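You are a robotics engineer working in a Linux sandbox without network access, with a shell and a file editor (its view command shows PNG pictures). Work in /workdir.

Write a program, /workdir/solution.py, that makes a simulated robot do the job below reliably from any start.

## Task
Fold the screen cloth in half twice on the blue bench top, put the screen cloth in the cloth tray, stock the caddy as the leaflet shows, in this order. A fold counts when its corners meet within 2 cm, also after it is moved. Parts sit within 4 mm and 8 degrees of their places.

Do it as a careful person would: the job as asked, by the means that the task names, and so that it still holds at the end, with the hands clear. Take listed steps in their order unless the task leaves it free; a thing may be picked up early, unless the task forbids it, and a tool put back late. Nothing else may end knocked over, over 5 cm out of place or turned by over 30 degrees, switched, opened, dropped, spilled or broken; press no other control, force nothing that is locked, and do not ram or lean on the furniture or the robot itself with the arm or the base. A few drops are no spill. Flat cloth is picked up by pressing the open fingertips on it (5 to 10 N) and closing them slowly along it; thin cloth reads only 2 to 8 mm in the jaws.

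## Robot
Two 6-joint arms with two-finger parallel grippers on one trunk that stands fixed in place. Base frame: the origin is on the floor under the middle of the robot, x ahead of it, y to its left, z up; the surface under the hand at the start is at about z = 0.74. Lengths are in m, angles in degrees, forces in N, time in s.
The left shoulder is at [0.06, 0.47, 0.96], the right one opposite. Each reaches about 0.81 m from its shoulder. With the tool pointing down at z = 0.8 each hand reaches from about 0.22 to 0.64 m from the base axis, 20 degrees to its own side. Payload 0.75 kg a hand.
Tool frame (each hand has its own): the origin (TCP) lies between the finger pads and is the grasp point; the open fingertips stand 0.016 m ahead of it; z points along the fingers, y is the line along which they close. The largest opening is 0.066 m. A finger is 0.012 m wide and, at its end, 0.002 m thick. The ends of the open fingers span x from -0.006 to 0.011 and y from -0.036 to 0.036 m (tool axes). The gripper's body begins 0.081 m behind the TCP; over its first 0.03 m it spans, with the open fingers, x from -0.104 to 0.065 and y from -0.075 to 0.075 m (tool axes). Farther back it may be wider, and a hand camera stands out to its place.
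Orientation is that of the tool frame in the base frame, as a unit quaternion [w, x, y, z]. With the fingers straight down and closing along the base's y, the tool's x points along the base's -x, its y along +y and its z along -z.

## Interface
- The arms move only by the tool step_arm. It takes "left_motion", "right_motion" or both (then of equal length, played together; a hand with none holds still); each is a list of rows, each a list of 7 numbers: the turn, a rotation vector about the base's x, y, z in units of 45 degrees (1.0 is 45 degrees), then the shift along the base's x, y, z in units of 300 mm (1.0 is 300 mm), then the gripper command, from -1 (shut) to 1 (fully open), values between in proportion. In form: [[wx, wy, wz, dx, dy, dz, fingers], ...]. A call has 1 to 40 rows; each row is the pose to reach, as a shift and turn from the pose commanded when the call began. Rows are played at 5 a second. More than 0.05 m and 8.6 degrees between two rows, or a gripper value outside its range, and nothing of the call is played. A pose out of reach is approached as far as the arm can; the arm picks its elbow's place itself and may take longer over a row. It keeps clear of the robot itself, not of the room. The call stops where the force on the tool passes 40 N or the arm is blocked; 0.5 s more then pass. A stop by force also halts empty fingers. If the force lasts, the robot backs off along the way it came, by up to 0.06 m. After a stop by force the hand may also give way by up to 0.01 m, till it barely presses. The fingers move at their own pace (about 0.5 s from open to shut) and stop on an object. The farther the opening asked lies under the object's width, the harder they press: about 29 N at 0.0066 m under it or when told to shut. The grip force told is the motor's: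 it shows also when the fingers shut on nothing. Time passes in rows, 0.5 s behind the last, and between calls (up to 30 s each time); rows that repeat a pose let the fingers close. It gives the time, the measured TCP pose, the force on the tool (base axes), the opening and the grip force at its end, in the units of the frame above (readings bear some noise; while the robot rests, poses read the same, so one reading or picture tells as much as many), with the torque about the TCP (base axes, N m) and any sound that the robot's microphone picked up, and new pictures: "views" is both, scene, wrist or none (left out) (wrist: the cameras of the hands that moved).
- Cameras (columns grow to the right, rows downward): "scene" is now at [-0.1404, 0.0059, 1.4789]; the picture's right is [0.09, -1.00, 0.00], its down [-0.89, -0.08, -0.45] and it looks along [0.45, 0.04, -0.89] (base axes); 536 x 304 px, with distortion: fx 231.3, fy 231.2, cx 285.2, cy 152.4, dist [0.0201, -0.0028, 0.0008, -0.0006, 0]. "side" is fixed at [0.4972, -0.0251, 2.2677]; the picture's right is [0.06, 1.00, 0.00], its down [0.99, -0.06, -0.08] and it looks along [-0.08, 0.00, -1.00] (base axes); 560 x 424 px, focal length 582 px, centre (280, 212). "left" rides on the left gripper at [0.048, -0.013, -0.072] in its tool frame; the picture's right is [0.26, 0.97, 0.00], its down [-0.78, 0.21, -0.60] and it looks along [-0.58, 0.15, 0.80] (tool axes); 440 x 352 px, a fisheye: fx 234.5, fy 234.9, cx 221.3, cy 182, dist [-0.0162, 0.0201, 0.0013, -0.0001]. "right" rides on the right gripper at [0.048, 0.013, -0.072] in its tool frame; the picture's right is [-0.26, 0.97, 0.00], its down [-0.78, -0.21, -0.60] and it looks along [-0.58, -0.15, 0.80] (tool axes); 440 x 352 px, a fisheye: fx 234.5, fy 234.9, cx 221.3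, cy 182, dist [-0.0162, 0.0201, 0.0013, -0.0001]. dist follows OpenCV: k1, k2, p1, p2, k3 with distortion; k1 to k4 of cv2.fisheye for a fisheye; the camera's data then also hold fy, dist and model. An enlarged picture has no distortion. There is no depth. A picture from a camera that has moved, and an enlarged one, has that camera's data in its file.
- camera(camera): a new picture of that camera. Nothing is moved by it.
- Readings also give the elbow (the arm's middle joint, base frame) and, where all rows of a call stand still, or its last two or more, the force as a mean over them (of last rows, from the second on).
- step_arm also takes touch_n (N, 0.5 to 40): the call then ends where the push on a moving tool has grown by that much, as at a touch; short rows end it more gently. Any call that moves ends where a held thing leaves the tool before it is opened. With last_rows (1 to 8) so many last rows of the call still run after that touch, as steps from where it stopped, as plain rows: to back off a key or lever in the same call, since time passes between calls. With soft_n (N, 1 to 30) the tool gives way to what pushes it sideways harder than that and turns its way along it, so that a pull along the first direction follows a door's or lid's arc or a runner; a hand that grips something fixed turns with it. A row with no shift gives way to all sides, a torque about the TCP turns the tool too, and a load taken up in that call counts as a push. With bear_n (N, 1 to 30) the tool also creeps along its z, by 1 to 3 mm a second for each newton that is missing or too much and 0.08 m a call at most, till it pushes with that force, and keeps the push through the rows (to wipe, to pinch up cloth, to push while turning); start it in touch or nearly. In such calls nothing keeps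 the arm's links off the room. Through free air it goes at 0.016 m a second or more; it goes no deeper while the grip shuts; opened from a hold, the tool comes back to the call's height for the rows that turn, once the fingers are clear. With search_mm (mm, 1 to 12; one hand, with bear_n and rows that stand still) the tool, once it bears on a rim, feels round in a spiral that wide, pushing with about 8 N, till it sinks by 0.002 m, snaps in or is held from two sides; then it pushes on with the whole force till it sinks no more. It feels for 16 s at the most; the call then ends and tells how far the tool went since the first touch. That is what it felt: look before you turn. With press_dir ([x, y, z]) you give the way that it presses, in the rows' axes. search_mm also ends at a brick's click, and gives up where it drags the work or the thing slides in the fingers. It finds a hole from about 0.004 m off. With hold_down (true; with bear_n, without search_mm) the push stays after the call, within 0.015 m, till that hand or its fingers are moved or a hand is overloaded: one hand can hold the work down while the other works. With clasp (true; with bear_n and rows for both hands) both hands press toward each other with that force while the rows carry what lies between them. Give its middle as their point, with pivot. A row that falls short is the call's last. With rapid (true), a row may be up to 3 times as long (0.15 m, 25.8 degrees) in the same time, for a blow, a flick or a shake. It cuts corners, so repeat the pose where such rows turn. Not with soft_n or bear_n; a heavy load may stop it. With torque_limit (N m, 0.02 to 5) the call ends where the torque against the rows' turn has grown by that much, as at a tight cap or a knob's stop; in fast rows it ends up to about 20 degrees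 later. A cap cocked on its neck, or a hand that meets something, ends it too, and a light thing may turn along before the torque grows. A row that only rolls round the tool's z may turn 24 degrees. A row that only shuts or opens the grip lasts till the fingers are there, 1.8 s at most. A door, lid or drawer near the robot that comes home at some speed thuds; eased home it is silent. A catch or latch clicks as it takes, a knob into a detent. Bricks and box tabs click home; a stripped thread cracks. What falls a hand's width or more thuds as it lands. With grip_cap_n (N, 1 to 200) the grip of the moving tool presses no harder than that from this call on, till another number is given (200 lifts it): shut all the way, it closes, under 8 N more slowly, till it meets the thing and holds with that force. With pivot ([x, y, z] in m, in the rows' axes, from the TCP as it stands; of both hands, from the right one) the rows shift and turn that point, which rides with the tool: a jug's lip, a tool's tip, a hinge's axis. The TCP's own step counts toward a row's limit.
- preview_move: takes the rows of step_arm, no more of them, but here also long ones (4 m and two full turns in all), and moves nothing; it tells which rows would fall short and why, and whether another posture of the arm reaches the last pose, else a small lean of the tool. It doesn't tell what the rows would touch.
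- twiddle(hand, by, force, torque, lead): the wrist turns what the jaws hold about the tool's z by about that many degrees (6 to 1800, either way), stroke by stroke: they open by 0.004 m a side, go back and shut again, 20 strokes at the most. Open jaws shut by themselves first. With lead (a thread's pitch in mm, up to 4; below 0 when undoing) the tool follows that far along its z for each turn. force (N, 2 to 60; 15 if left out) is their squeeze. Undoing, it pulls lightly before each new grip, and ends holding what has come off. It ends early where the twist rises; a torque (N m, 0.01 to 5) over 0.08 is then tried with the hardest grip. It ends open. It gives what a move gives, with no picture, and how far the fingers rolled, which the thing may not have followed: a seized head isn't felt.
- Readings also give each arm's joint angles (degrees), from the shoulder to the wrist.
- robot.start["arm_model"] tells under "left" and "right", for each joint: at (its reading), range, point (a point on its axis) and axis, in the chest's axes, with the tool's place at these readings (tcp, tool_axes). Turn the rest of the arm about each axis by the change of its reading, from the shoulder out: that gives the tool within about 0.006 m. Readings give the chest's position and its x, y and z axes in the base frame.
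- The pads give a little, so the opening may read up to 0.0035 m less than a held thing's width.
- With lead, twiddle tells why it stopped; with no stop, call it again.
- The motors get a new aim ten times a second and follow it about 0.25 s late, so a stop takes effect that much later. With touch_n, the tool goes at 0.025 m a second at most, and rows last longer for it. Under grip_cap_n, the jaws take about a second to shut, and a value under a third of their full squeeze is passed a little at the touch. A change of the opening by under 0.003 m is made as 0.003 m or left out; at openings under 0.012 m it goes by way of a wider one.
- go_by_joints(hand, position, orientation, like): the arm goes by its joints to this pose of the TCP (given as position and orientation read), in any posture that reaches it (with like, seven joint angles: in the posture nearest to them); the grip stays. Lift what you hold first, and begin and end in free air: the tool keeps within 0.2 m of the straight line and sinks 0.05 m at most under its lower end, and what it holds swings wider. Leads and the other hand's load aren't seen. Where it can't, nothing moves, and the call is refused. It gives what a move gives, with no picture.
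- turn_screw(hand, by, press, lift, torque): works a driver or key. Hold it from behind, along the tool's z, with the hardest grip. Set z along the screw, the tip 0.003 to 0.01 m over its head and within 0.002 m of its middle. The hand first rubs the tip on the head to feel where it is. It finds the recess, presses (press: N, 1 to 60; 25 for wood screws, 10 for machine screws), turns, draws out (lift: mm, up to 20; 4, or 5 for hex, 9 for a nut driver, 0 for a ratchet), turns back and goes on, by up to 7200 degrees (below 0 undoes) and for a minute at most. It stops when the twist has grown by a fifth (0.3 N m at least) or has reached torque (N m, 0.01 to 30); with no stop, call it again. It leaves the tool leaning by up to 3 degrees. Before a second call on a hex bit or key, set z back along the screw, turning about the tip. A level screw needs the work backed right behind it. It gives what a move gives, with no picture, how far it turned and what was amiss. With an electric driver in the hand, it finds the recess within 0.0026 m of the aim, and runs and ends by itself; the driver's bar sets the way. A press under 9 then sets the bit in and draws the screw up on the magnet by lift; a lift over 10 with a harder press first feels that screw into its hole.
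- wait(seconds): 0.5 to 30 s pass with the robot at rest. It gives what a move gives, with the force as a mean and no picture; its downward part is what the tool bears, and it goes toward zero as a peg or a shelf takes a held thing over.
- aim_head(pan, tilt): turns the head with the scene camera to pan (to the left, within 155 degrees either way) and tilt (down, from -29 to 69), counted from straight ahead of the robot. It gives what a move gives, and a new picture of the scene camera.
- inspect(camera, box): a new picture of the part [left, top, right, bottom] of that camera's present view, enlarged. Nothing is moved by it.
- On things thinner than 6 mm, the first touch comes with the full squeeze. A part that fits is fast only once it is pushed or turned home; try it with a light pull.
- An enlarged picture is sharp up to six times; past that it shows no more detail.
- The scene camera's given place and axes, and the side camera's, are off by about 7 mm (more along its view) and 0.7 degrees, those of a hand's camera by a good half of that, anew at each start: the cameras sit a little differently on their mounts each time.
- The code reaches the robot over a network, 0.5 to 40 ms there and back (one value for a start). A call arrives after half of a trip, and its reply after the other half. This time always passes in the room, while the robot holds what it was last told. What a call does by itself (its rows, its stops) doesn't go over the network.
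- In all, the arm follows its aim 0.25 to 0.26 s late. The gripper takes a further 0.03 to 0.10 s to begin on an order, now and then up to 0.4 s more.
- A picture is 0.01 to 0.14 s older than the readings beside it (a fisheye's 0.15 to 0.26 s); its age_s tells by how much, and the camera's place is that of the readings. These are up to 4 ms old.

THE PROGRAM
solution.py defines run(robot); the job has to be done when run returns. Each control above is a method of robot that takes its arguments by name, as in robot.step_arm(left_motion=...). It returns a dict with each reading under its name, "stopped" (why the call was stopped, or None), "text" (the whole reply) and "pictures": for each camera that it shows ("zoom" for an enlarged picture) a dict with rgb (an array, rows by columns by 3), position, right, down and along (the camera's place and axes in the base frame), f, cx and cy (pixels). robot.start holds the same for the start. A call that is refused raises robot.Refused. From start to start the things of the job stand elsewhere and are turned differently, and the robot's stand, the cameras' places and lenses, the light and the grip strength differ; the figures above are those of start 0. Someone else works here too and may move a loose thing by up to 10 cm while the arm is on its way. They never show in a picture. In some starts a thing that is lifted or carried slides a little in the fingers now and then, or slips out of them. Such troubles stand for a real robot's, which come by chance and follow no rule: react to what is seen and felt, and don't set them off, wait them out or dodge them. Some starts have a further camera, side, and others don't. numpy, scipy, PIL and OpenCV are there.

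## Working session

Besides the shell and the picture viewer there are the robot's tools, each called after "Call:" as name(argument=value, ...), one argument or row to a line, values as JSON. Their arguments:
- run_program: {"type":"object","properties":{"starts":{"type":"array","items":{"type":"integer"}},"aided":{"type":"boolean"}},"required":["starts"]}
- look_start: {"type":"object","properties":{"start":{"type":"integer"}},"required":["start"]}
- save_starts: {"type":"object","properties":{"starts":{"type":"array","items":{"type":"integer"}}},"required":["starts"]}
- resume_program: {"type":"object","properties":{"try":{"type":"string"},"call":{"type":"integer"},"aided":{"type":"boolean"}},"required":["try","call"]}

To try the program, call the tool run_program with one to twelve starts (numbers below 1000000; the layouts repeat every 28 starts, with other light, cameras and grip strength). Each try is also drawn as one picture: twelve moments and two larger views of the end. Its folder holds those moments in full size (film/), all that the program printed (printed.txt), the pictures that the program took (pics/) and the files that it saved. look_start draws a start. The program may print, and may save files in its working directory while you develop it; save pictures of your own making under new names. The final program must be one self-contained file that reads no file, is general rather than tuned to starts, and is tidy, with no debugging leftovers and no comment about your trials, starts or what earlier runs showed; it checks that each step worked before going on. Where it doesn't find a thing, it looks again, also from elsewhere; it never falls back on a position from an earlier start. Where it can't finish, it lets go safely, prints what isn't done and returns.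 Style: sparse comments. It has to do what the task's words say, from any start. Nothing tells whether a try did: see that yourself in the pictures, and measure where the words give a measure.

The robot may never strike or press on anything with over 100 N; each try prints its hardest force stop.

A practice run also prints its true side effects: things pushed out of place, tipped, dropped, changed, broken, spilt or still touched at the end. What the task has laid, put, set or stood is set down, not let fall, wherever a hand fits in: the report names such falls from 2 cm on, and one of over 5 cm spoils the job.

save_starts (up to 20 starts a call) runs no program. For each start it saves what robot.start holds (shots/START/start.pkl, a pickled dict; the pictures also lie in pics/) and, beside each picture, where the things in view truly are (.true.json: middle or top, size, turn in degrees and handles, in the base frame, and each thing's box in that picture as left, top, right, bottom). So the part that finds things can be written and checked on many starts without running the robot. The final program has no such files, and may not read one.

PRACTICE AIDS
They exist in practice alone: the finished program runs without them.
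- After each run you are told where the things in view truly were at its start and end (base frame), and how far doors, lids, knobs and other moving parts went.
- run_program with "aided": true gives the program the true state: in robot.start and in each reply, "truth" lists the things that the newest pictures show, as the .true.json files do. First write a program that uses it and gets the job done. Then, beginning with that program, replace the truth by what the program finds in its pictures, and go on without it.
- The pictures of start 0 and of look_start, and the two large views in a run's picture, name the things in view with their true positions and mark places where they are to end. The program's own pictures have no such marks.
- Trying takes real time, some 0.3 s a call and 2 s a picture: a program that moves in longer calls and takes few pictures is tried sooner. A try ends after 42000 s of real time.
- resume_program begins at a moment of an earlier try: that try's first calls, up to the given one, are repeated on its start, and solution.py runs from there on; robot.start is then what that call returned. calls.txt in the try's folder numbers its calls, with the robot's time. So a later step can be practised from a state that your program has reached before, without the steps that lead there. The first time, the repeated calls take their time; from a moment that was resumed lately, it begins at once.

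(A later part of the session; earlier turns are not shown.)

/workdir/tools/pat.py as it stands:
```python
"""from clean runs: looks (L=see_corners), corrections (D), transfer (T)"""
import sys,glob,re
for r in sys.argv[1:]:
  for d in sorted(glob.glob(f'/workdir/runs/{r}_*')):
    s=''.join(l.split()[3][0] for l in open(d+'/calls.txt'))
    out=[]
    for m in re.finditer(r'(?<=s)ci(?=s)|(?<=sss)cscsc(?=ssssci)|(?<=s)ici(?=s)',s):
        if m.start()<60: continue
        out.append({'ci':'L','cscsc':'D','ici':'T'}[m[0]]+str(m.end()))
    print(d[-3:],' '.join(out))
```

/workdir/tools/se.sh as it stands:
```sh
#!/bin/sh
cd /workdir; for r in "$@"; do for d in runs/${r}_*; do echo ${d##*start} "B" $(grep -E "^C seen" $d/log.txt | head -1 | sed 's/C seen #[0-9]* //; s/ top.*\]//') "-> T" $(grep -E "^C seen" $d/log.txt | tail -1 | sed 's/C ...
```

```bash
cd /workdir && cat src/b_rig.py; cat tools/cor.py; python3 tools/cor.py 278 279 291 292 297 300 323
```

```text
class Arm:
    JOINTS = [0, 1, 3, 4, 5, 6]
    REACH = 0.592
    SAG = np.radians([0, -3.0, -1.27, -2.0, -0.95, 0])
    STICK = np.radians([[0.18, 0.33, 0.21, 0.16, 0.23, 0.21], [0, 1.82, 0.84, 0, 0, 0]])

    def __init__(self, start, hand):
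        model, chest = start["arm_model"][hand], np.array(start["chest position"])
        self.home = np.radians(model["at"])[self.JOINTS]
        self.range = np.radians(model["range"])[self.JOINTS] + [0.025, -0.025]
        self.points = np.array(model["point"])[self.JOINTS] + chest
        self.dirs = unit(np.array(model["axis"])[self.JOINTS])
        self.tcp = np.array(model["tcp"]) + chest
        self.tool = Rotation.from_matrix(np.array(model["tool_axes"]).T).as_matrix()
        self.shoulder = self.points[1].copy()
        self.hand_length = norm(self.tcp - self.points[4])
        self.aim, self.doubt = None, 0.0
        self.order = float(np.clip(start[hand + "_finger_gap"], 0, FULL_GAP))

    def chain(self, q):
        R, t, points, dirs = np.eye(3), np.zeros(3), [], []
        for point, axis, angle in zip(self.points, self.dirs, q - self.home):
            points.append(R @ point + t)
            dirs.append(R @ axis)
            Q = turn(dirs[-1] * angle)
            R, t = Q @ R, Q @ (t - points[-1]) + points[-1]
        return R @ self.tcp + t, R @ self.tool, np.array(points), np.array(dirs)

    def forward(self, q):
        return self.chain(q)[:2]

    def inverse(self, p, R, q, reach=REACH + 0.012):
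        wrist = p - R[:, 2] * self.hand_length - self.points[1]
        p = p - unit(wrist) * max(0.0, norm(wrist) - reach)
        for _ in range(40):
            here, now, points, dirs = self.chain(q)
            miss = np.r_[p - here, turn_of(R @ now.T)]
            if np.abs(miss).max() < 2e-5:
                break
            J = np.c_[np.cross(dirs, here - points), dirs].T
            step = np.linalg.solve(J.T @ J + 1e-6 * np.eye(6), J.T @ miss)
            q = q + step / max(1.0, np.abs(step).max() / 0.3)
        return q

    def band(self, q):
        """A joint rests while its aim leads it by its sag, give or take its friction; both grow with the lever."""
        tcp, _, points, dirs = self.chain(q)
        lever = (np.cross(UP, np.array([tcp, points[4], points[4], tcp, tcp, tcp]) - points) * dirs).sum(1)
        return self.SAG * lever, self.STICK[0] + self.STICK[1] * np.abs(lever)

    def aimed(self, q):
        return self.inverse(*self.aim, q)

    def guess_aim(self, q, sagged):
        self.aim, self.doubt = self.forward(q + sagged * self.band(q)[0]), 4.0

    def learn_aim(self, q, expected):
        """Corrects the reckoned aim by how far the joints are from where they should have come to rest."""
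        limit = np.radians(0.4 + self.doubt)
        gain = self.doubt / (self.doubt + 1)
        self.aim = self.forward(self.aimed(q) + gain * np.clip(q - expected, -limit, limit))
        self.doubt = gain + 0.03

    def stretch(self, pose):
        return norm(pose[:3] - axes(pose)[:, 2] * self.hand_length - self.shoulder)

    def outward(self, xy):
        return bearing(np.asarray(xy)[..., :2] - self.shoulder[:2])

    def unwound(self, pose):
        """The same pose, its heading counted the way that the wrist can roll to it."""
        pose = np.array(pose, float)
        out = self.outward(pose)
        pose[3] = out + wrap(pose[3] - out)
        return pose


class Calibration:
    """Errors of the scene camera, the joints and the hand cameras, fitted to all that was seen."""
    SPAN = {"scene": slice(0, 6), "left": slice(6, 21), "right": slice(21, 36)}
    HAND_SPREAD = np.r_[[0.005] * 3, np.radians([0.4] * 3 + [1.5, 1, 1, 3, 3, 2]), [0.008] * 3]
    SPREAD = np.r_[[0.009] * 3, np.radians([0.7] * 3), HAND_SPREAD, HAND_SPREAD]

    def __init__(self, arms):
        self.arms, self.x, self.terms = arms, np.zeros(36), []

    def joint_error(self, hand, x=None):
        x = (self.x if x is None else x)[self.SPAN[hand]]
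        arm = self.arms[hand]
        return x[6:12], x[12:] + arm.tcp - arm.forward(arm.home + x[6:12])[0]

    def carried(self, hand, q, p, R, x=None):
        """Where something truly is that the readings at joints q put at p, R."""
        offset, shift = self.joint_error(hand, x)
        (a, A), (b, B) = self.arms[hand].forward(q), self.arms[hand].forward(q + offset)
        return B @ A.T @ (p - a) + b + shift, B @ A.T @ R

    def mounted(self, view, x):
        (p, R), error = view.given, x[self.SPAN[view.owner]]
        return p + R @ error[:3], R @ turn(error[3:6])

    def camera(self, view, x):
        p, R = self.mounted(view, x)
        return (p, R) if view.owner == "scene" else self.carried(view.owner, view.q, p, R, x)

    def place(self, view):
        view.p, view.R = self.camera(view, self.x)
        if view.owner != "scene":
            view.tool = self.carried(view.owner, view.q, *view.read_tool)
        return view

    def add_tips(self, view, tips, pixels):
        p, R = view.read_tool
        points, rays = p + tips @ R.T, view.rays(pixels)

        def miss(x):
            c, C = self.mounted(view, x)
            return np.cross(unit((points - c) @ C), rays)[:, :2].ravel() / 0.004
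        self.terms.append(((view.owner,), miss))

    def add_shared(self, view, pixels, scene, scene_pixels, z, spread, across=None):
        """Points on a level that both views show; with across, only that direction is known."""
        rays, scene_rays = view.rays(pixels), scene.rays(scene_pixels)

        def miss(x):
            d = meet_level(*self.camera(view, x), rays, z) - meet_level(*self.camera(scene, x), scene_rays, z)
            return (d.ravel() if across is None else (d * across).sum(1)) / spread
        self.terms.append(((view.owner, "scene"), miss))

    def solve(self, rounds=4):
        for _ in range(rounds):
            H, g = np.eye(36), self.x / self.SPREAD
            for owners, miss in self.terms:
                r = miss(self.x)
                J = np.zeros((len(r), 36))
                for i in np.concatenate([np.arange(36)[self.SPAN[o]] for o in owners]):
                    x = self.x.copy()
                    x[i] += 1e-3 * self.SPREAD[i]
                    J[:, i] = (miss(x) - r) / 1e-3
                w = 1 / (1 + (r / 1.5) ** 2)
                H, g = H + J.T @ (J * w[:, None]), g + J.T @ (r * w)
            self.x = self.x - np.linalg.solve(H, g) * self.SPREAD
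        for hand, arm in self.arms.items():
            arm.shoulder = arm.points[1] + self.joint_error(hand)[1]


class Rig:
    """The robot in calibrated poses, with the sag and friction of its joints made up for."""

    def __init__(self, robot):
        self.robot, self.reading = robot, dict(robot.start)
        self.arms = {hand: Arm(robot.start, hand) for hand in HANDS}
        self.calibration = Calibration(self.arms)
        self.whole, self.head = View(robot.start["pictures"]["scene"], "scene"), None
        for hand, arm in self.arms.items():
            arm.guess_aim(self.joints(hand), 0.8)

    def take(self, reply):
        self.reading.update(reply)
        return reply

    def read_tool(self, hand):
        w, x, y, z = self.reading[hand + "_orientation"]
        return np.array(self.reading[hand + "_position"]), Rotation.from_quat([x, y, z, w]).as_matrix()

    def joints(self, hand):
        rough = np.radians(self.reading[hand + "_joint angles"])[Arm.JOINTS]
        return self.arms[hand].inverse(*self.read_tool(hand), rough)

    def pose(self, hand):
        true = self.calibration.carried(hand, self.joints(hand), *self.read_tool(hand))
        return self.arms[hand].unwound(pose_of(*true))

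    def gap(self, hand):
        return self.reading[hand + "_finger_gap"]

    def aim_head(self, pan, tilt):
        if self.head != (pan, tilt):
            self.head = pan, tilt
            self.whole = View(self.take(self.robot.aim_head(pan=pan, tilt=tilt))["pictures"]["scene"], "scene")

    def scene(self):
        self.whole = View(self.robot.camera(camera="scene")["pictures"]["scene"], "scene")
        return self.calibration.place(self.whole)

    def zoom(self, points):
        """An enlarged scene picture that holds these points."""
        pixels = self.calibration.place(self.whole).pixel(np.reshape(points, (-1, 3)))
        size = self.whole.size
        half = size / 2 * np.clip(((np.ptp(pixels, axis=0) + 6) / size).max(), 1 / 6, 1)
        middle = np.clip((pixels.min(0) + pixels.max(0)) / 2, half, size - half)
        box = [int(v) for v in np.r_[middle - half, middle + half]]
        return self.calibration.place(View(self.robot.inspect(camera="scene", box=box)["pictures"]["zoom"], "scene"))

    def wrist(self, hand, box=None):
        if box is None:
            view = View(self.robot.camera(camera=hand)["pictures"][hand], hand)
        else:
            view = View(self.robot.inspect(camera=hand, box=[int(v) for v in box])["pictures"]["zoom"], hand)
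        view.q, view.read_tool, view.gap = self.joints(hand), self.read_tool(hand), self.gap(hand)
        return self.calibration.place(view)

    def send(self, steps, **options):
        """Plays rows of turn (radians), shift and opening, keeping track of the aims; False if they were cut short."""
        motions = {hand + "_motion": np.c_[rows[:, :3] / (np.pi / 4), rows[:, 3:6] / 0.3,
                                           np.clip(2 * rows[:, 6] / FULL_GAP - 1, -1, 1)].tolist() for hand, rows in steps.items()}
        reply = self.take(self.robot.step_arm(**motions, **options))
        short = "approached as far as" in reply["text"]
        for hand, arm in self.arms.items():
            if hand in steps:
                last = steps[hand][-1]
                arm.aim, arm.order = (arm.aim[0] + last[3:6], turn(last[:3]) @ arm.aim[1]), last[6]
            if reply["stopped"] or short and hand in steps:
                arm.guess_aim(self.joints(hand), 0 if reply["stopped"] else 1)
        return not (reply["stopped"] or short)

    def move(self, paths, gaps=None, pace=0.03, rest=1, **options):
        """Leads each hand through its poses, all in step; False if the way was cut short."""
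        paths = {h: np.array([self.pose(h)] + [self.arms[h].unwound(p) for p in np.reshape(path, (-1, 6))])
                 for h, path in paths.items()}
        spans = np.max([[norm(np.diff(p[:, :3], axis=0)), norm(np.diff(p[:, 3:], axis=0)) * 0.005] for p in paths.values()], axis=0)
        counts = (np.maximum(spans[0] / pace, spans[1] / 0.0275)).astype(int) + 1
        marks = np.concatenate([k + np.linspace(0, 1, n + 1)[1:] for k, n in enumerate(counts)])
        ease = [0.45, 0.13] if spans[:, -1].max() / counts[-1] > 0.009 else []
        marks = np.r_[marks[:-1], marks[-1] - np.array(ease + [0] * (rest + 1)) / counts[-1]]
        for hand, gap in (gaps or {}).items():
            self.arms[hand].order = gap
        for part in np.array_split(marks, (len(marks) + 39) // 40):
            steps, expected = {}, {}
            for hand, path in paths.items():
                poses = np.array([np.interp(part, np.arange(len(path)), column) for column in path.T]).T
                steps[hand], expected[hand] = self.rows(hand, poses)
            if not self.send(steps, **options):
                return False
        for hand, q in expected.items():
            self.arms[hand].learn_aim(self.joints(hand), q)
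        return True

    def rows(self, hand, poses):
        """Rows that bring the hand to these poses, and the joint angles that they should end in."""
        arm, q, rows = self.arms[hand], self.joints(hand), []
        offset, shift = self.calibration.joint_error(hand)
        sag, friction = arm.band(q)
        lead, expected, step = arm.aimed(q) - q - sag, q, np.zeros(6)
        for pose in poses:
            q_next = np.clip(arm.inverse(pose[:3] - shift, axes(pose), q + offset, Arm.REACH + 0.003) - offset, *arm.range.T)
            sag, friction = arm.band(q_next)
            lead, q = np.clip(lead + 30 * (q_next - q), -friction, friction), q_next
            expected = np.clip(expected, q + lead - friction, q + lead + friction)
            p, R = arm.forward(q + sag + lead)
            change = np.r_[turn_of(R @ arm.aim[1].T @ turn(step[:3]).T), p - arm.aim[0] - step[3:]]
            change /= max(1.0, norm(change[:3]) / np.radians(8.4), norm(change[3:]) / 0.049)
            step = np.r_[turn_of(turn(change[:3]) @ turn(step[:3])), step[3:] + change[3:]]
            rows.append([*step, arm.order])
        return np.array(rows), expected

    def push(self, steps, **options):
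        """Plain rows of turn (degrees), shift and opening, which keep whatever the hand bears on."""
        return self.send({hand: np.reshape(rows, (-1, 7)) * np.r_[[np.pi / 180] * 3, [1] * 4] for hand, rows in steps.items()}, **options)

    def press(self, goals, force):
        """Lowers hands that are on their way down till they bear on what lies under them; True if all do.

        The push comes from the shoulder alone, so that the fingers do not creep.
        """
        free = {hand: np.clip(self.reading[hand + "_force"][2], 2, 7) for hand in goals}
        for _ in range(12):
            steps = {}
            for hand, goal in goals.items():
                pose, load = self.pose(hand), self.reading[hand + "_force"][2] - free[hand]
                if load < force - 1.5:
                    fall, lever = np.clip(pose[2] - goal[2], 0, 0.006) * (load < 2), pose[:3] - self.arms[hand].shoulder
                    swing = np.cross(UP, lever) / (lever[:2] @ lever[:2]) * min((force - load) / STIFFNESS * 0.8, 0.006 - fall)
                    level = np.clip(np.degrees(turn_of(axes(goal) @ axes(pose).T)) * [0.5, 0.5, 0], -0.5, 0.5)
                    steps[hand] = [*level + np.degrees(swing), *np.cross(swing, lever) - fall * UP, self.arms[hand].order]
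            if not steps or not self.push(steps):
                return not steps
        return False

    def grip(self, gaps, rows=1, rest=0, **options):
        steps = {hand: np.r_[np.linspace(self.arms[hand].order, gap, rows + 1)[1:], [gap] * rest] for hand, gap in gaps.items()}
        return self.send({hand: np.c_[np.zeros((len(step), 6)), step] for hand, step in steps.items()}, **options)


"""corrector table"""
import sys,re,glob,numpy as np
P=lambda l:np.array([[int(x) for x in p.split()] for p in re.findall(r'\(([^)]*)\)',l)])
B=lambda l:[np.array([float(x) for x in p.split()]) for p in re.findall(r'\[([^]]*)\]',l)]
for r in sys.argv[1:]:
  for d in sorted(glob.glob(f'/workdir/runs/{r}_*')):
    L=[l for l in open(d+'/log.txt') if l.startswith('C ')]
    for i,l in enumerate(L):
        if l.startswith('C pinched'):
            s=[x for x in L[:i] if x.startswith('C seen')][-1]; k=[x for x in L[i:i+4] if x.startswith('C slid')][-1]; dr=[x for x in L[i:] if x.startswith('C drawn')]; e=[x for x in L[i:] if x.startswith('C seen')]
            if not e: continue
            rim=B(s)[0]; oh=float(s.split()[-2]); g=rim[0]-0.7*oh; b,n=B(k)[0][[0,-1]]; c3=P(k)[3]
            f=lambda l:'%s %s %s'%(tuple(P(l)[1].tolist()),tuple(P(l)[2].tolist()),re.search(r'max (\d+)',l)[1])
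            print(r,d[-3:],'T' if c3[2] else 'B',f(s),'g',l.split()[-1],'c1',P(k)[1][0],'slid',(c3-P(s)[3])[:2],'rel %.0f abs %.0f'%(g+n-b-c3[0],g+n-c3[0]),'->',tuple(P(dr[0])[2].tolist()),'->',f(e[0]))
278 430 T (7, 0, 15) (-6, -3, 15) 18 g 2.4 c1 8 slid [-22   3] rel 13 abs 10 -> (-5, 3, 10) -> (9, 0, 11) (3, -2, 11) 14
278 498 T (8, -2, 3) (-8, 1, 16) 21 g 1.9 c1 9 slid [-10   1] rel 8 abs 5 -> (0, 1, 17) -> (8, -2, 3) (1, 0, 16) 16
279 523 T (10, -1, 6) (-6, 0, 16) 19 g 2.4 c1 11 slid [-15   3] rel 11 abs 8 -> (-5, 2, 10) -> (10, -2, 4) (2, -4, 11) 14
279 523 T (10, -2, 4) (2, -4, 11) 14 g 3.5 c1 -22 slid [-9  0] rel -3 abs -6 -> (3, 4, 23) -> (-12, -3, 3) (27, 12, 2) 42
279 527 T (5, 5, 15) (-11, 7, 14) 19 g 2.4 c1 6 slid [-13   3] rel 19 abs 16 -> (-4, 6, 20) -> (7, 8, 11) (1, 7, 14) 16
279 530 T (8, 3, 12) (-8, 5, 13) 24 g 3.7 c1 -6 slid [-14   4] rel 5 abs 2 -> (-18, 8, 29) -> (8, 5, 9) (-5, 12, 17) 23
291 506 T (2, -1, 8) (-13, 6, 6) 17 g 3.0 c1 -20 slid [-2  0] rel 2 abs -0 -> (-3, -1, 17) -> (-5, -1, 3) (9, -3, 6) 14
291 524 B (25, -2, 4) (-17, 7, 17) 45 g 3.7 c1 -4 slid [-2  0] rel 4 abs 1 -> (-23, 13, 28) -> (11, 18, 5) (-5, 24, 22) 33
291 525 T (4, 2, 10) (-11, 5, 16) 20 g 2.3 c1 4 slid [-17   1] rel 5 abs 2 -> (-9, 1, 6) -> (4, 2, 10) (-8, 2, 7) 13
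292 537 T (6, 4, 10) (-11, 7, 15) 20 g 2.2 c1 5 slid [-4  2] rel 7 abs 4 -> (-8, 5, 19) -> (5, 3, 10) (-4, 6, 14) 16
323 277 T (9, 0, 4) (-11, 2, 15) 23 g 10.4 c1 -3 slid [-4 -1] rel 1 abs -2 -> (-7, 3, 21) -> (7, 3, 3) (-5, 5, 13) 16
```

```bash
cd /workdir && for r in 245 246 247 248 269 270 271 272 280 281 282 291 292 297 324; do for d in runs/${r}_*; do echo $d $(stat -c '%w' $d | cut -c12-19) $(stat -c '%y' $d/calls.txt | cut -c12-19) $(wc -l < $d/calls.txt); done; done | head -60; grep -H "^SAVE tray" runs/{278,279,291,292,297,300,323}_*/log.txt | sed 's/runs\///; s/\/log.txt:SAVE tray//' | tr '\n' ';'; sh tools/se.sh 291 292 297 300 323
```

```text
runs/245_start476 13:58:40 00:00:00 195
runs/246_start466 14:06:36 00:00:00 202
runs/247_start358 14:15:29 00:00:00 199
runs/248_start459 14:24:23 00:00:00 185
runs/269_start466 22:40:49 00:00:00 205
runs/270_start459 22:55:13 00:00:00 219
runs/271_start358 23:11:05 00:00:00 167
runs/272_start476 23:23:36 00:00:00 198
runs/280_start524 01:08:44 00:00:00 172
runs/281_start474 01:19:29 00:00:00 170
runs/282_start525 01:30:23 00:00:00 214
runs/291_start480 02:22:46 00:00:00 204
runs/291_start506 02:22:28 00:00:00 207
runs/291_start511 02:22:29 00:00:00 160
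runs/291_start513 02:22:50 00:00:00 161
runs/291_start519 02:22:29 00:00:00 155
runs/291_start523 02:22:50 00:00:00 164
runs/291_start524 02:22:29 00:00:00 190
runs/291_start525 02:22:51 00:00:00 231
runs/291_start528 02:22:50 00:00:00 157
runs/291_start530 02:22:48 00:00:00 167
runs/291_start537 02:22:27 00:00:00 184
runs/291_start539 02:22:29 00:00:00 160
runs/292_start511 02:44:14 00:00:00 157
runs/292_start524 02:44:15 00:00:00 157
runs/292_start537 02:44:14 00:00:00 211
runs/292_start539 02:44:15 00:00:00 165
runs/292_start546 02:44:43 00:00:00 179
runs/292_start547 02:44:42 00:00:00 163
runs/292_start548 02:44:15 00:00:00 161
runs/292_start549 02:44:42 00:00:00 154
runs/292_start550 02:44:43 00:00:00 175
runs/292_start551 02:44:43 00:00:00 179
runs/292_start553 02:44:14 00:00:00 179
runs/292_start554 02:44:40 00:00:00 178
runs/297_start506 03:26:06 00:00:00 163
runs/297_start532 03:26:17 00:00:00 179
runs/297_start551 03:26:18 00:00:00 158
runs/297_start552 03:26:20 00:00:00 159
runs/297_start555 03:26:06 00:00:00 175
runs/297_start556 03:26:06 00:00:00 158
runs/297_start558 03:26:04 00:00:00 164
runs/297_start559 03:26:19 00:00:00 160
runs/297_start560 03:26:06 00:00:00 170
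runs/297_start561 03:26:18 00:00:00 161
runs/297_start563 03:26:06 00:00:00 165
runs/297_start564 03:26:19 00:00:00 188
runs/324_start476 07:46:05 00:00:00 165
278_start430 155;278_start463 144;278_start474 139;278_start477 139;278_start480 159;278_start484 157;278_start498 163;278_start504 154;278_start506 181;278_start511 153;278_start513 140;278_start519 137;279_start521 139;279_start522 161;279_start523 148;279_start524 135;279_start525 176;279_start526 181;279_start527 154;279_start528 136;279_start530 142;279_start531 139;279_start532 170;279_start533 141;291_start480 184;291_start506 157;291_start511 140;291_start513 142;291_start519 137;291_start523 145;291_start524 171;291_start525 181;291_start528 138;291_start530 148;291_start537 164;291_start539 140;292_start511 137;292_start524 138;292_start537 159;292_start539 145;292_start546 159;292_start547 143;292_start548 142;292_start549 135;292_start550 156;292_start551 159;292_start553 161;292_start554 158;297_start506 144;297_start532 159;297_start551 139;297_start552 140;297_start555 155;297_start556 138;297_start558 145;297_start559 141;297_start560 151;297_start561 141;297_start563 144;297_start564 170;300_start575 138;300_start577 142;300_start579 138;300_start587 140;323_start249 203;323_start277 199;323_start305 197;323_start333 197;323_start361 197;323_start389 220;480 B (3 6 2) (11 4 10) (4 2 15) max 16 5.0 2.9 -> T (3 5 2) (4 4 10) (-8 6 15) max 18 3.0 9.8 D0
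506 B (-1 9 1) (-2 3 6) (-10 6 6) max 13 0.0 8.1 -> T (3 4 2) (-5 -1 3) (9 -3 6) max 14 0.0 3.2 D1
511 B (1 7 1) (10 2 12) (3 -3 15) max 17 6.0 7.4 -> T (2 5 1) (4 2 12) (-11 3 16) max 20 3.6 12.4 D0
513 B (5 4 2) (9 0 2) (9 -3 12) max 15 1.5 3.8 -> T (2 3 2) (4 -1 3) (0 0 13) max 13 0.9 2.2 D0
519 B (4 5 1) (11 2 12) (5 0 16) max 17 3.3 3.7 -> T (2 3 2) (3 -2 12) (0 -2 15) max 15 2.0 3.8 D0
523 B (3 7 1) (8 5 13) (3 -1 15) max 16 3.0 5.4 -> T (3 5 1) (3 4 12) (-7 4 15) max 17 1.8 9.1 D0
524 B (4 6 1) (25 -2 4) (-17 7 17) max 45 14.0 16.5 -> T (3 4 1) (32 14 1) (30 17 2) max 35 8.4 7.0 D1
525 B (2 5 2) (6 2 10) (-1 -0 16) max 16 2.8 5.7 -> T (4 2 2) (4 2 10) (-8 2 7) max 13 1.7 10.9 D1
528 B (4 9 1) (10 4 11) (5 -4 14) max 18 3.3 10.9 -> T (3 6 1) (5 0 12) (-5 2 15) max 17 2.0 9.4 D0
530 B (4 4 2) (14 1 11) (9 -1 15) max 18 7.3 4.0 -> T (3 3 2) (4 1 11) (-4 2 15) max 16 4.4 5.1 D0
537 B (6 4 2) (18 -13 3) (11 -15 5) max 22 7.0 10.8 -> T (3 2 2) (11 -17 6) (4 -15 7) max 21 4.2 12.6 D0
539 B (3 11 1) (11 9 9) (3 6 14) max 17 5.3 5.1 -> T (2 9 1) (4 8 8) (-11 10 14) max 20 3.2 13.0 D0
511 B (2 7 2) (13 3 10) (6 1 15) max 17 8.0 3.1 -> T (2 4 2) (7 0 10) (-0 1 14) max 14 4.8 3.2 D0
524 B (1 10 0) (5 6 1) (3 7 3) max 10 1.3 2.1 -> T (2 6 1) (3 3 3) (-4 7 3) max 9 0.8 5.5 D0
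537 B (0 12 1) (4 8 10) (-2 3 15) max 17 1.8 8.9 -> T (3 7 1) (5 3 10) (-4 6 14) max 16 1.1 9.0 D1
539 B (5 5 2) (13 1 11) (9 -2 14) max 17 6.0 5.3 -> T (2 3 2) (6 -6 11) (-3 -3 14) max 15 3.6 7.6 D0
546 B (20 17 0) (29 14 2) (24 11 14) max 32 5.5 3.6 -> T (4 2 2) (6 -0 3) (1 -1 14) max 14 3.3 2.7 D0
547 B (4 5 2) (14 2 11) (8 -2 14) max 18 6.0 5.2 -> T (4 5 2) (11 4 11) (0 7 14) max 16 3.6 9.2 D0
548 B (2 8 2) (10 2 2) (0 0 16) max 17 4.8 7.8 -> T (3 5 2) (7 0 3) (1 -2 16) max 16 2.9 5.9 D0
549 B (1 13 0) (6 10 7) (-0 9 14) max 17 4.0 3.1 -> T (2 10 1) (5 6 8) (-4 9 12) max 16 2.4 6.3 D0
550 B (2 7 1) (9 0 11) (3 -2 15) max 17 3.5 7.2 -> T (3 4 2) (5 -2 11) (1 -3 15) max 15 2.1 5.6 D0
551 B (-9 24 0) (1 14 15) (-12 13 13) max 26 7.5 9.6 -> T (-11 23 0) (-1 15 14) (-17 16 13) max 27 4.5 13.0 D0
553 B (3 7 2) (8 4 3) (-1 -1 17) max 17 4.5 8.1 -> T (4 3 2) (6 -1 3) (-2 -2 16) max 16 2.7 7.5 D0
554 B (3 8 1) (14 3 12) (6 2 15) max 19 10.0 3.8 -> T (2 5 2) (4 4 12) (1 3 15) max 15 6.0 2.1 D0
506 B (2 10 1) (10 7 11) (5 5 14) max 16 3.8 2.9 -> T (-1 9 1) (7 9 11) (5 10 14) max 18 2.3 3.3 D0
532 B (3 7 1) (12 2 11) (4 -1 14) max 16 6.8 7.0 -> T (4 6 1) (8 2 11) (-8 5 15) max 18 4.1 12.4 D0
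551 B (5 3 2) (12 1 10) (5 0 15) max 16 3.3 4.2 -> T (3 3 2) (5 -0 10) (1 -1 15) max 15 2.0 2.7 D0
552 B (3 6 2) (10 4 10) (1 3 15) max 15 4.8 5.7 -> T (4 3 2) (5 -1 9) (-1 -2 15) max 15 2.9 4.2 D0
555 B (-0 10 0) (7 7 14) (1 1 15) max 18 5.0 5.9 -> T (3 6 1) (3 3 13) (-3 1 15) max 16 3.0 5.3 D0
556 B (1 9 1) (10 5 11) (2 0 15) max 17 6.8 7.1 -> T (2 6 2) (5 2 11) (-9 4 15) max 18 4.1 9.7 D0
558 B (4 5 2) (12 0 9) (7 -5 15) max 17 4.0 8.3 -> T (5 1 2) (5 -3 9) (1 -5 15) max 16 2.4 6.1 D0
559 B (4 7 2) (10 4 12) (7 1 14) max 16 5.0 3.3 -> T (4 5 2) (4 3 12) (-0 2 15) max 15 3.0 3.0 D0
560 B (4 8 1) (15 5 12) (9 0 16) max 20 7.8 5.3 -> T (4 4 2) (6 0 11) (1 -2 14) max 14 4.7 3.9 D0
561 B (4 4 2) (6 -1 17) (2 -3 19) max 19 0.0 6.4 -> T (4 1 2) (3 -3 13) (-0 -3 16) max 16 0.0 6.4 D0
563 B (5 4 2) (15 2 12) (8 0 15) max 19 8.8 3.5 -> T (5 3 2) (6 1 12) (-1 1 15) max 15 5.3 4.9 D0
564 B (5 6 1) (14 1 11) (7 0 13) max 18 9.8 2.8 -> T (2 5 1) (4 -1 11) (0 0 14) max 14 5.9 3.0 D0
575 B (3 7 1) (11 5 10) (8 -4 13) max 17 4.8 7.3 -> T (2 3 2) (3 1 11) (-0 -4 14) max 15 2.9 5.3 D0
577 B (3 4 2) (7 1 12) (3 -1 15) max 15 1.8 4.9 -> T (3 3 2) (2 -1 11) (-1 -1 15) max 15 1.1 4.8 D0
579 B (3 7 1) (10 -0 12) (6 -5 14) max 18 2.3 9.9 -> T (3 4 1) (6 -2 12) (-9 2 15) max 19 1.4 13.1 D0
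587 B (2 7 2) (16 3 11) (4 4 18) max 20 12.5 2.5 -> T (1 6 1) (4 9 9) (-5 11 14) max 18 7.5 4.4 D0
249 B (5 6 1) (26 -4 0) (8 0 4) max 27 14.0 4.0 -> T (4 5 1) (25 -4 0) (9 2 2) max 25 8.4 8.6 D0
277 B (2 8 1) (9 2 4) (-2 -0 14) max 16 5.8 7.9 -> T (4 5 2) (7 3 3) (-5 5 13) max 16 3.5 8.0 D1
305 B (3 6 1) (5 2 9) (0 0 15) max 16 0.5 6.0 -> T (3 4 1) (5 1 8) (-8 4 14) max 17 0.3 13.2 D0
333 B (5 4 2) (9 -0 3) (3 -3 15) max 16 2.5 6.2 -> T (4 3 2) (7 -2 3) (-1 -2 15) max 15 1.5 6.6 D0
361 B (4 12 1) (6 9 12) (-4 4 15) max 18 0.0 11.3 -> T (5 10 1) (8 7 11) (-5 8 14) max 17 0.0 11.8 D0
389 B (2 9 1) (-3 5 3) (-12 1 6) max 17 0.0 13.2 -> T (2 8 2) (-0 3 3) (-10 4 8) max 14 0.0 12.0 D0
```

```bash
cd /workdir && python3 tools/pat.py 273 283 298 299 301 312 317 325 | grep -E "D|^(537|587|597|599|608|621|627|511|513|519)"; for d in runs/{278,279,291,292,297,300,323}_*; do echo ${d##*/} $(grep -E "^C hold" $d/log.txt | head -1 | sed 's/C hold #[0-9]* //; s/ max.*\]//') "->" $(grep -E "^C down" $d/log.txt | head -1 | sed 's/C down #[0-9]* //; s/ max.*)//'); done
```

```text
509 L118 L126 T130 T148 L151 L159 D170 L176 L187
511 L101 L110 T114 T132 L135 L144
513 L115 L123 D133 L139 L149 T153 T170 L173 L183
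515 L97 L105 T109 T126 L129 L137 D148 L154 L161
517 L95 L103 T107 T124 L127 L136 D147 L153 L161
518 L110 L119 T123 T140 L143 L151 D162 L168 L177
519 L110 L119 T123 T140 L143 L146 L155
537 L62 L119 L127 T131 T149 L152 L160
575 L95 L103 D113 L119 L127 D137 L143 L154 T158 T175 L178 L185
587 L88 L96 T100 T117 L120 L128
596 L105 L113 T117 T134 L137 L145 D156 L162 L169
597 L89 L98 T102 T119 L122 L131
599 L94 L102 T106 T123 L126 L134 D144 L150 L158
600 L91 L99 D110 L116 L125 T129 T146 L149 L159 D170 L176 L187
606 L117 L125 T129 T146 L149 L158 D168 L174 L184
607 L89 L97 T101 T118 L121 L130 D141 L147 L154
608 L91 L99 T103 T120 L123 L131
610 L115 L125 D136 L142 L155 T159 T176 L179 L188 D199 L205 L214
619 L94 L102 T106 T123 L126 L136 D147 L153 L163
621 L112 L119 T123 T141 L144 L152 D163 L169 L178
627 L95 L103 T107 T124 L127 L136
629 L95 L105 T109 T126 L129 L138 D149 L155 L164 L172
633 L104 L114 T118 T135 L138 L147 D159 L165 L174 L183
634 L127 L134 D144 L150 L158 L165 T169 T186 L189 L196
635 L97 L105 T109 T126 L129 L137 D148 L154 L161 L169 D180 L186 L194 L197 L205
278_start430 (5 7 2) (13 0 15) (3 -7 16) 13.8 -> (4 5 2) (6 -1 15) (-9 -4 17) 9.6
278_start463 (2 10 1) (14 9 9) (3 7 13) 12.6 -> (-0 9 1) (7 9 10) (-9 9 14) 10.2
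278_start474 (3 5 2) (9 -2 16) (3 -6 20) 11.1 -> (1 3 2) (1 -6 16) (-6 -8 20) 3.6
278_start477 (4 6 2) (15 0 13) (4 -5 16) 12.5 -> (3 5 2) (10 0 15) (-4 1 17) 3.4
278_start480 (-0 10 0) (6 4 13) (-1 1 17) 12.1 -> (1 8 1) (3 3 13) (-10 3 17) 9.2
278_start484 (1 12 0) (13 3 12) (6 -1 15) 10.4 -> (1 9 1) (6 -1 14) (0 -2 17) 3.9
278_start498 (2 7 2) (8 -0 3) (-1 -1 15) 12.7 -> (4 4 2) (8 -2 3) (-2 -3 17) 4.1
278_start504 (4 4 2) (11 -4 13) (6 -9 17) 10.3 -> (3 3 2) (4 -7 13) (-1 -8 18) 3.7
278_start506 (2 11 1) (20 -4 10) (-13 -4 22) 4.1 -> (-10 13 -1) (19 7 0) (5 6 2) 3.5
278_start511 (2 7 1) (10 2 12) (1 1 16) 11.9 -> (4 5 1) (5 1 12) (-10 3 17) 9.4
278_start513 (4 7 1) (17 4 0) (12 -2 7) 6.2 -> (3 6 2) (17 3 0) (4 6 7) 3.7
278_start519 (4 4 2) (15 1 8) (10 -3 15) 10.3 -> (3 3 2) (6 -4 8) (-1 -7 16) 4.1
279_start521 (-3 9 1) (9 8 10) (4 5 14) 11.4 -> (-1 7 1) (1 7 11) (-9 8 13) 9.2
279_start522 (2 5 1) (12 1 8) (8 -3 9) 11.4 -> (1 3 1) (3 -3 11) (-1 -5 14) 3.8
279_start523 (5 6 1) (16 -3 6) (3 -2 16) 12.8 -> (4 6 1) (10 -1 6) (-7 0 16) 9.9
279_start524 (5 4 2) (14 6 9) (9 5 19) 5.8 -> (-0 5 1) (13 9 9) (10 7 19) 5.1
279_start525 (-4 12 0) (5 10 10) (-6 9 15) 12.4 -> (-1 9 1) (4 8 11) (-11 9 16) 10.3
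279_start526 (-0 14 0) (20 2 9) (10 3 7) 10.3 -> (1 10 1) (10 -2 13) (2 4 9) 4.1
279_start527 (4 7 2) (10 6 16) (-8 5 19) 12.4 -> (4 6 2) (4 6 15) (-17 6 19) 10.0
279_start528 (2 4 1) (5 0 11) (0 -1 14) 13.5 -> (2 3 2) (4 -0 11) (-5 1 14) 10.1
279_start530 (-9 14 1) (17 4 7) (6 2 15) 13.7 -> (-11 12 2) (9 4 12) (-4 2 16) 11.5
279_start531 (2 6 2) (11 2 8) (2 3 15) 12.0 -> (3 4 2) (7 -1 8) (-2 2 16) 3.8
279_start532 (7 5 2) (14 3 3) (2 1 13) 11.8 -> (6 5 2) (8 4 3) (-7 4 14) 9.5
279_start533 (0 4 2) (7 3 11) (-2 1 14) 11.9 -> (2 3 2) (4 2 11) (-10 3 16) 9.1
291_start480 (4 6 1) (11 4 11) (3 2 15) 14.6 -> (3 5 1) (5 4 10) (-8 5 16) 10.3
291_start506 (-0 7 1) (-2 -0 8) (-10 4 7) 11.5 -> (2 5 1) (1 -1 8) (-14 7 7) 3.0
291_start511 (2 7 1) (11 2 12) (4 -3 16) 13.0 -> (2 5 1) (4 2 12) (-11 3 17) 9.7
291_start513 (5 5 2) (9 0 2) (9 -2 13) 13.3 -> (2 3 1) (4 -1 3) (-0 -1 15) 3.7
291_start519 (3 6 1) (10 2 13) (6 0 16) 11.5 -> (2 3 2) (3 -2 14) (0 -3 17) 4.4
291_start523 (3 7 1) (8 5 13) (2 -0 16) 12.3 -> (3 5 1) (3 4 12) (-7 4 16) 10.3
291_start524 (4 5 2) (10 19 5) (-10 22 22) 9.0 -> (3 4 1) (33 15 1) (30 18 4) 3.9
291_start525 (3 5 2) (7 3 10) (-3 3 16) 12.4 -> (3 3 2) (4 2 11) (-12 5 16) 10.5
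291_start528 (4 8 1) (10 3 11) (2 -2 15) 13.7 -> (3 6 1) (5 0 13) (0 -1 16) 3.4
291_start530 (4 5 2) (14 2 11) (7 0 15) 12.2 -> (3 3 2) (3 1 12) (-5 1 17) 5.2
291_start537 (6 4 2) (17 -12 3) (12 -10 5) 9.0 -> (3 2 2) (11 -17 7) (6 -15 8) 4.0
291_start539 (4 11 1) (12 10 9) (2 7 15) 12.4 -> (2 9 1) (6 9 9) (-10 10 15) 9.8
292_start511 (2 7 2) (13 3 11) (7 3 15) 10.8 -> (2 4 2) (7 -1 11) (1 0 17) 4.0
292_start524 (2 9 0) (6 6 1) (3 6 3) 10.0 -> (2 7 1) (3 4 3) (-4 7 3) 3.9
292_start537 (2 9 1) (7 5 10) (-3 2 15) 12.0 -> (2 8 1) (5 3 10) (-13 5 15) 10.7
292_start539 (4 4 2) (13 1 11) (6 -1 14) 7.2 -> (2 4 2) (6 -5 13) (-3 -2 15) 3.8
292_start546 (20 17 0) (29 15 3) (21 12 16) 14.8 -> (4 2 2) (6 1 3) (1 -1 15) 4.3
292_start547 (4 6 2) (14 3 12) (8 -1 14) 13.3 -> (4 5 2) (11 5 12) (-3 8 15) 5.3
292_start548 (3 6 2) (11 0 2) (1 -1 16) 15.0 -> (3 5 2) (6 0 3) (0 -2 17) 4.5
292_start549 (1 13 0) (6 10 7) (-3 10 14) 12.2 -> (1 10 1) (4 6 8) (-5 9 14) 3.6
292_start550 (3 6 1) (9 0 11) (3 -2 15) 15.5 -> (3 3 2) (5 -3 12) (1 -4 16) 4.3
292_start551 (-9 24 0) (2 14 15) (-14 15 14) 12.8 -> (-12 23 0) (-1 15 14) (-17 13 14) 10.9
292_start553 (4 7 2) (9 3 3) (-1 0 16) 12.7 -> (4 4 2) (6 -0 3) (-4 -2 18) 4.1
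292_start554 (2 8 1) (14 4 12) (7 3 15) 4.6 -> (1 6 2) (4 5 12) (1 4 16) 4.5
297_start506 (1 10 1) (11 8 11) (5 7 14) 4.4 -> (-1 9 1) (7 8 11) (4 9 15) 3.9
297_start532 (3 7 1) (13 2 11) (2 2 15) 12.9 -> (3 5 1) (8 1 11) (-9 4 15) 9.1
297_start551 (5 4 2) (11 2 10) (5 1 16) 12.8 -> (3 2 2) (5 -1 10) (2 -2 16) 4.1
297_start552 (2 6 2) (9 4 10) (-1 3 15) 16.6 -> (3 4 2) (4 0 9) (-1 -1 16) 4.4
297_start555 (2 8 1) (9 5 14) (2 0 15) 11.0 -> (3 6 1) (2 3 14) (-5 0 17) 3.7
297_start556 (4 8 1) (12 3 11) (3 1 15) 13.8 -> (2 6 2) (4 2 11) (-9 3 16) 9.2
297_start558 (5 3 2) (13 -2 9) (8 -7 15) 10.1 -> (5 1 2) (5 -3 9) (-1 -6 17) 3.6
297_start559 (5 7 2) (9 4 12) (5 2 15) 15.4 -> (3 5 2) (3 3 12) (-0 1 17) 4.9
297_start560 (3 6 1) (14 3 12) (7 0 16) 13.0 -> (4 4 2) (5 0 12) (0 -2 17) 4.3
297_start561 (3 4 2) (5 -1 18) (1 -2 20) 12.5 -> (3 2 2) (-0 -4 17) (-2 -4 20) 4.2
297_start563 (6 4 2) (15 1 13) (9 0 15) 10.9 -> (5 3 2) (5 1 13) (-2 -0 16) 5.2
297_start564 (4 7 1) (14 2 12) (8 2 13) 13.1 -> (3 4 1) (4 -1 12) (2 -1 15) 4.6
300_start575 (5 5 2) (13 3 10) (11 -5 13) 10.5 -> (2 3 2) (5 -0 12) (2 -5 15) 4.3
300_start577 (3 4 2) (6 -1 12) (2 -2 15) 15.0 -> (3 2 2) (2 -1 12) (-1 -2 16) 4.4
300_start579 (4 6 2) (10 -2 11) (5 -5 14) 13.0 -> (3 4 2) (5 -2 12) (-10 1 15) 10.6
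300_start587 (2 6 2) (18 3 10) (8 3 18) 6.1 -> (1 5 2) (1 8 13) (-6 11 16) 5.0
323_start249 (5 6 2) (26 -4 0) (8 0 3) 3.8 -> (5 6 2) (26 -4 0) (10 3 2) 3.4
323_start277 (3 8 1) (10 2 4) (-4 2 15) 10.7 -> (3 5 2) (8 0 4) (-12 2 16) 9.9
323_start305 (3 6 1) (5 2 8) (-3 2 15) 13.1 -> (3 5 1) (4 1 8) (-10 5 16) 10.2
323_start333 (5 4 2) (9 -1 3) (1 -2 15) 12.0 -> (4 2 2) (6 -3 3) (-2 -2 16) 4.0
323_start361 (3 12 1) (5 9 12) (-6 6 14) 5.8 -> (5 11 1) (8 8 11) (-5 9 15) 3.4
323_start389 (3 10 1) (-0 6 3) (-10 4 6) 3.8 -> (2 7 1) (-0 3 3) (-11 3 10) 3.4
```

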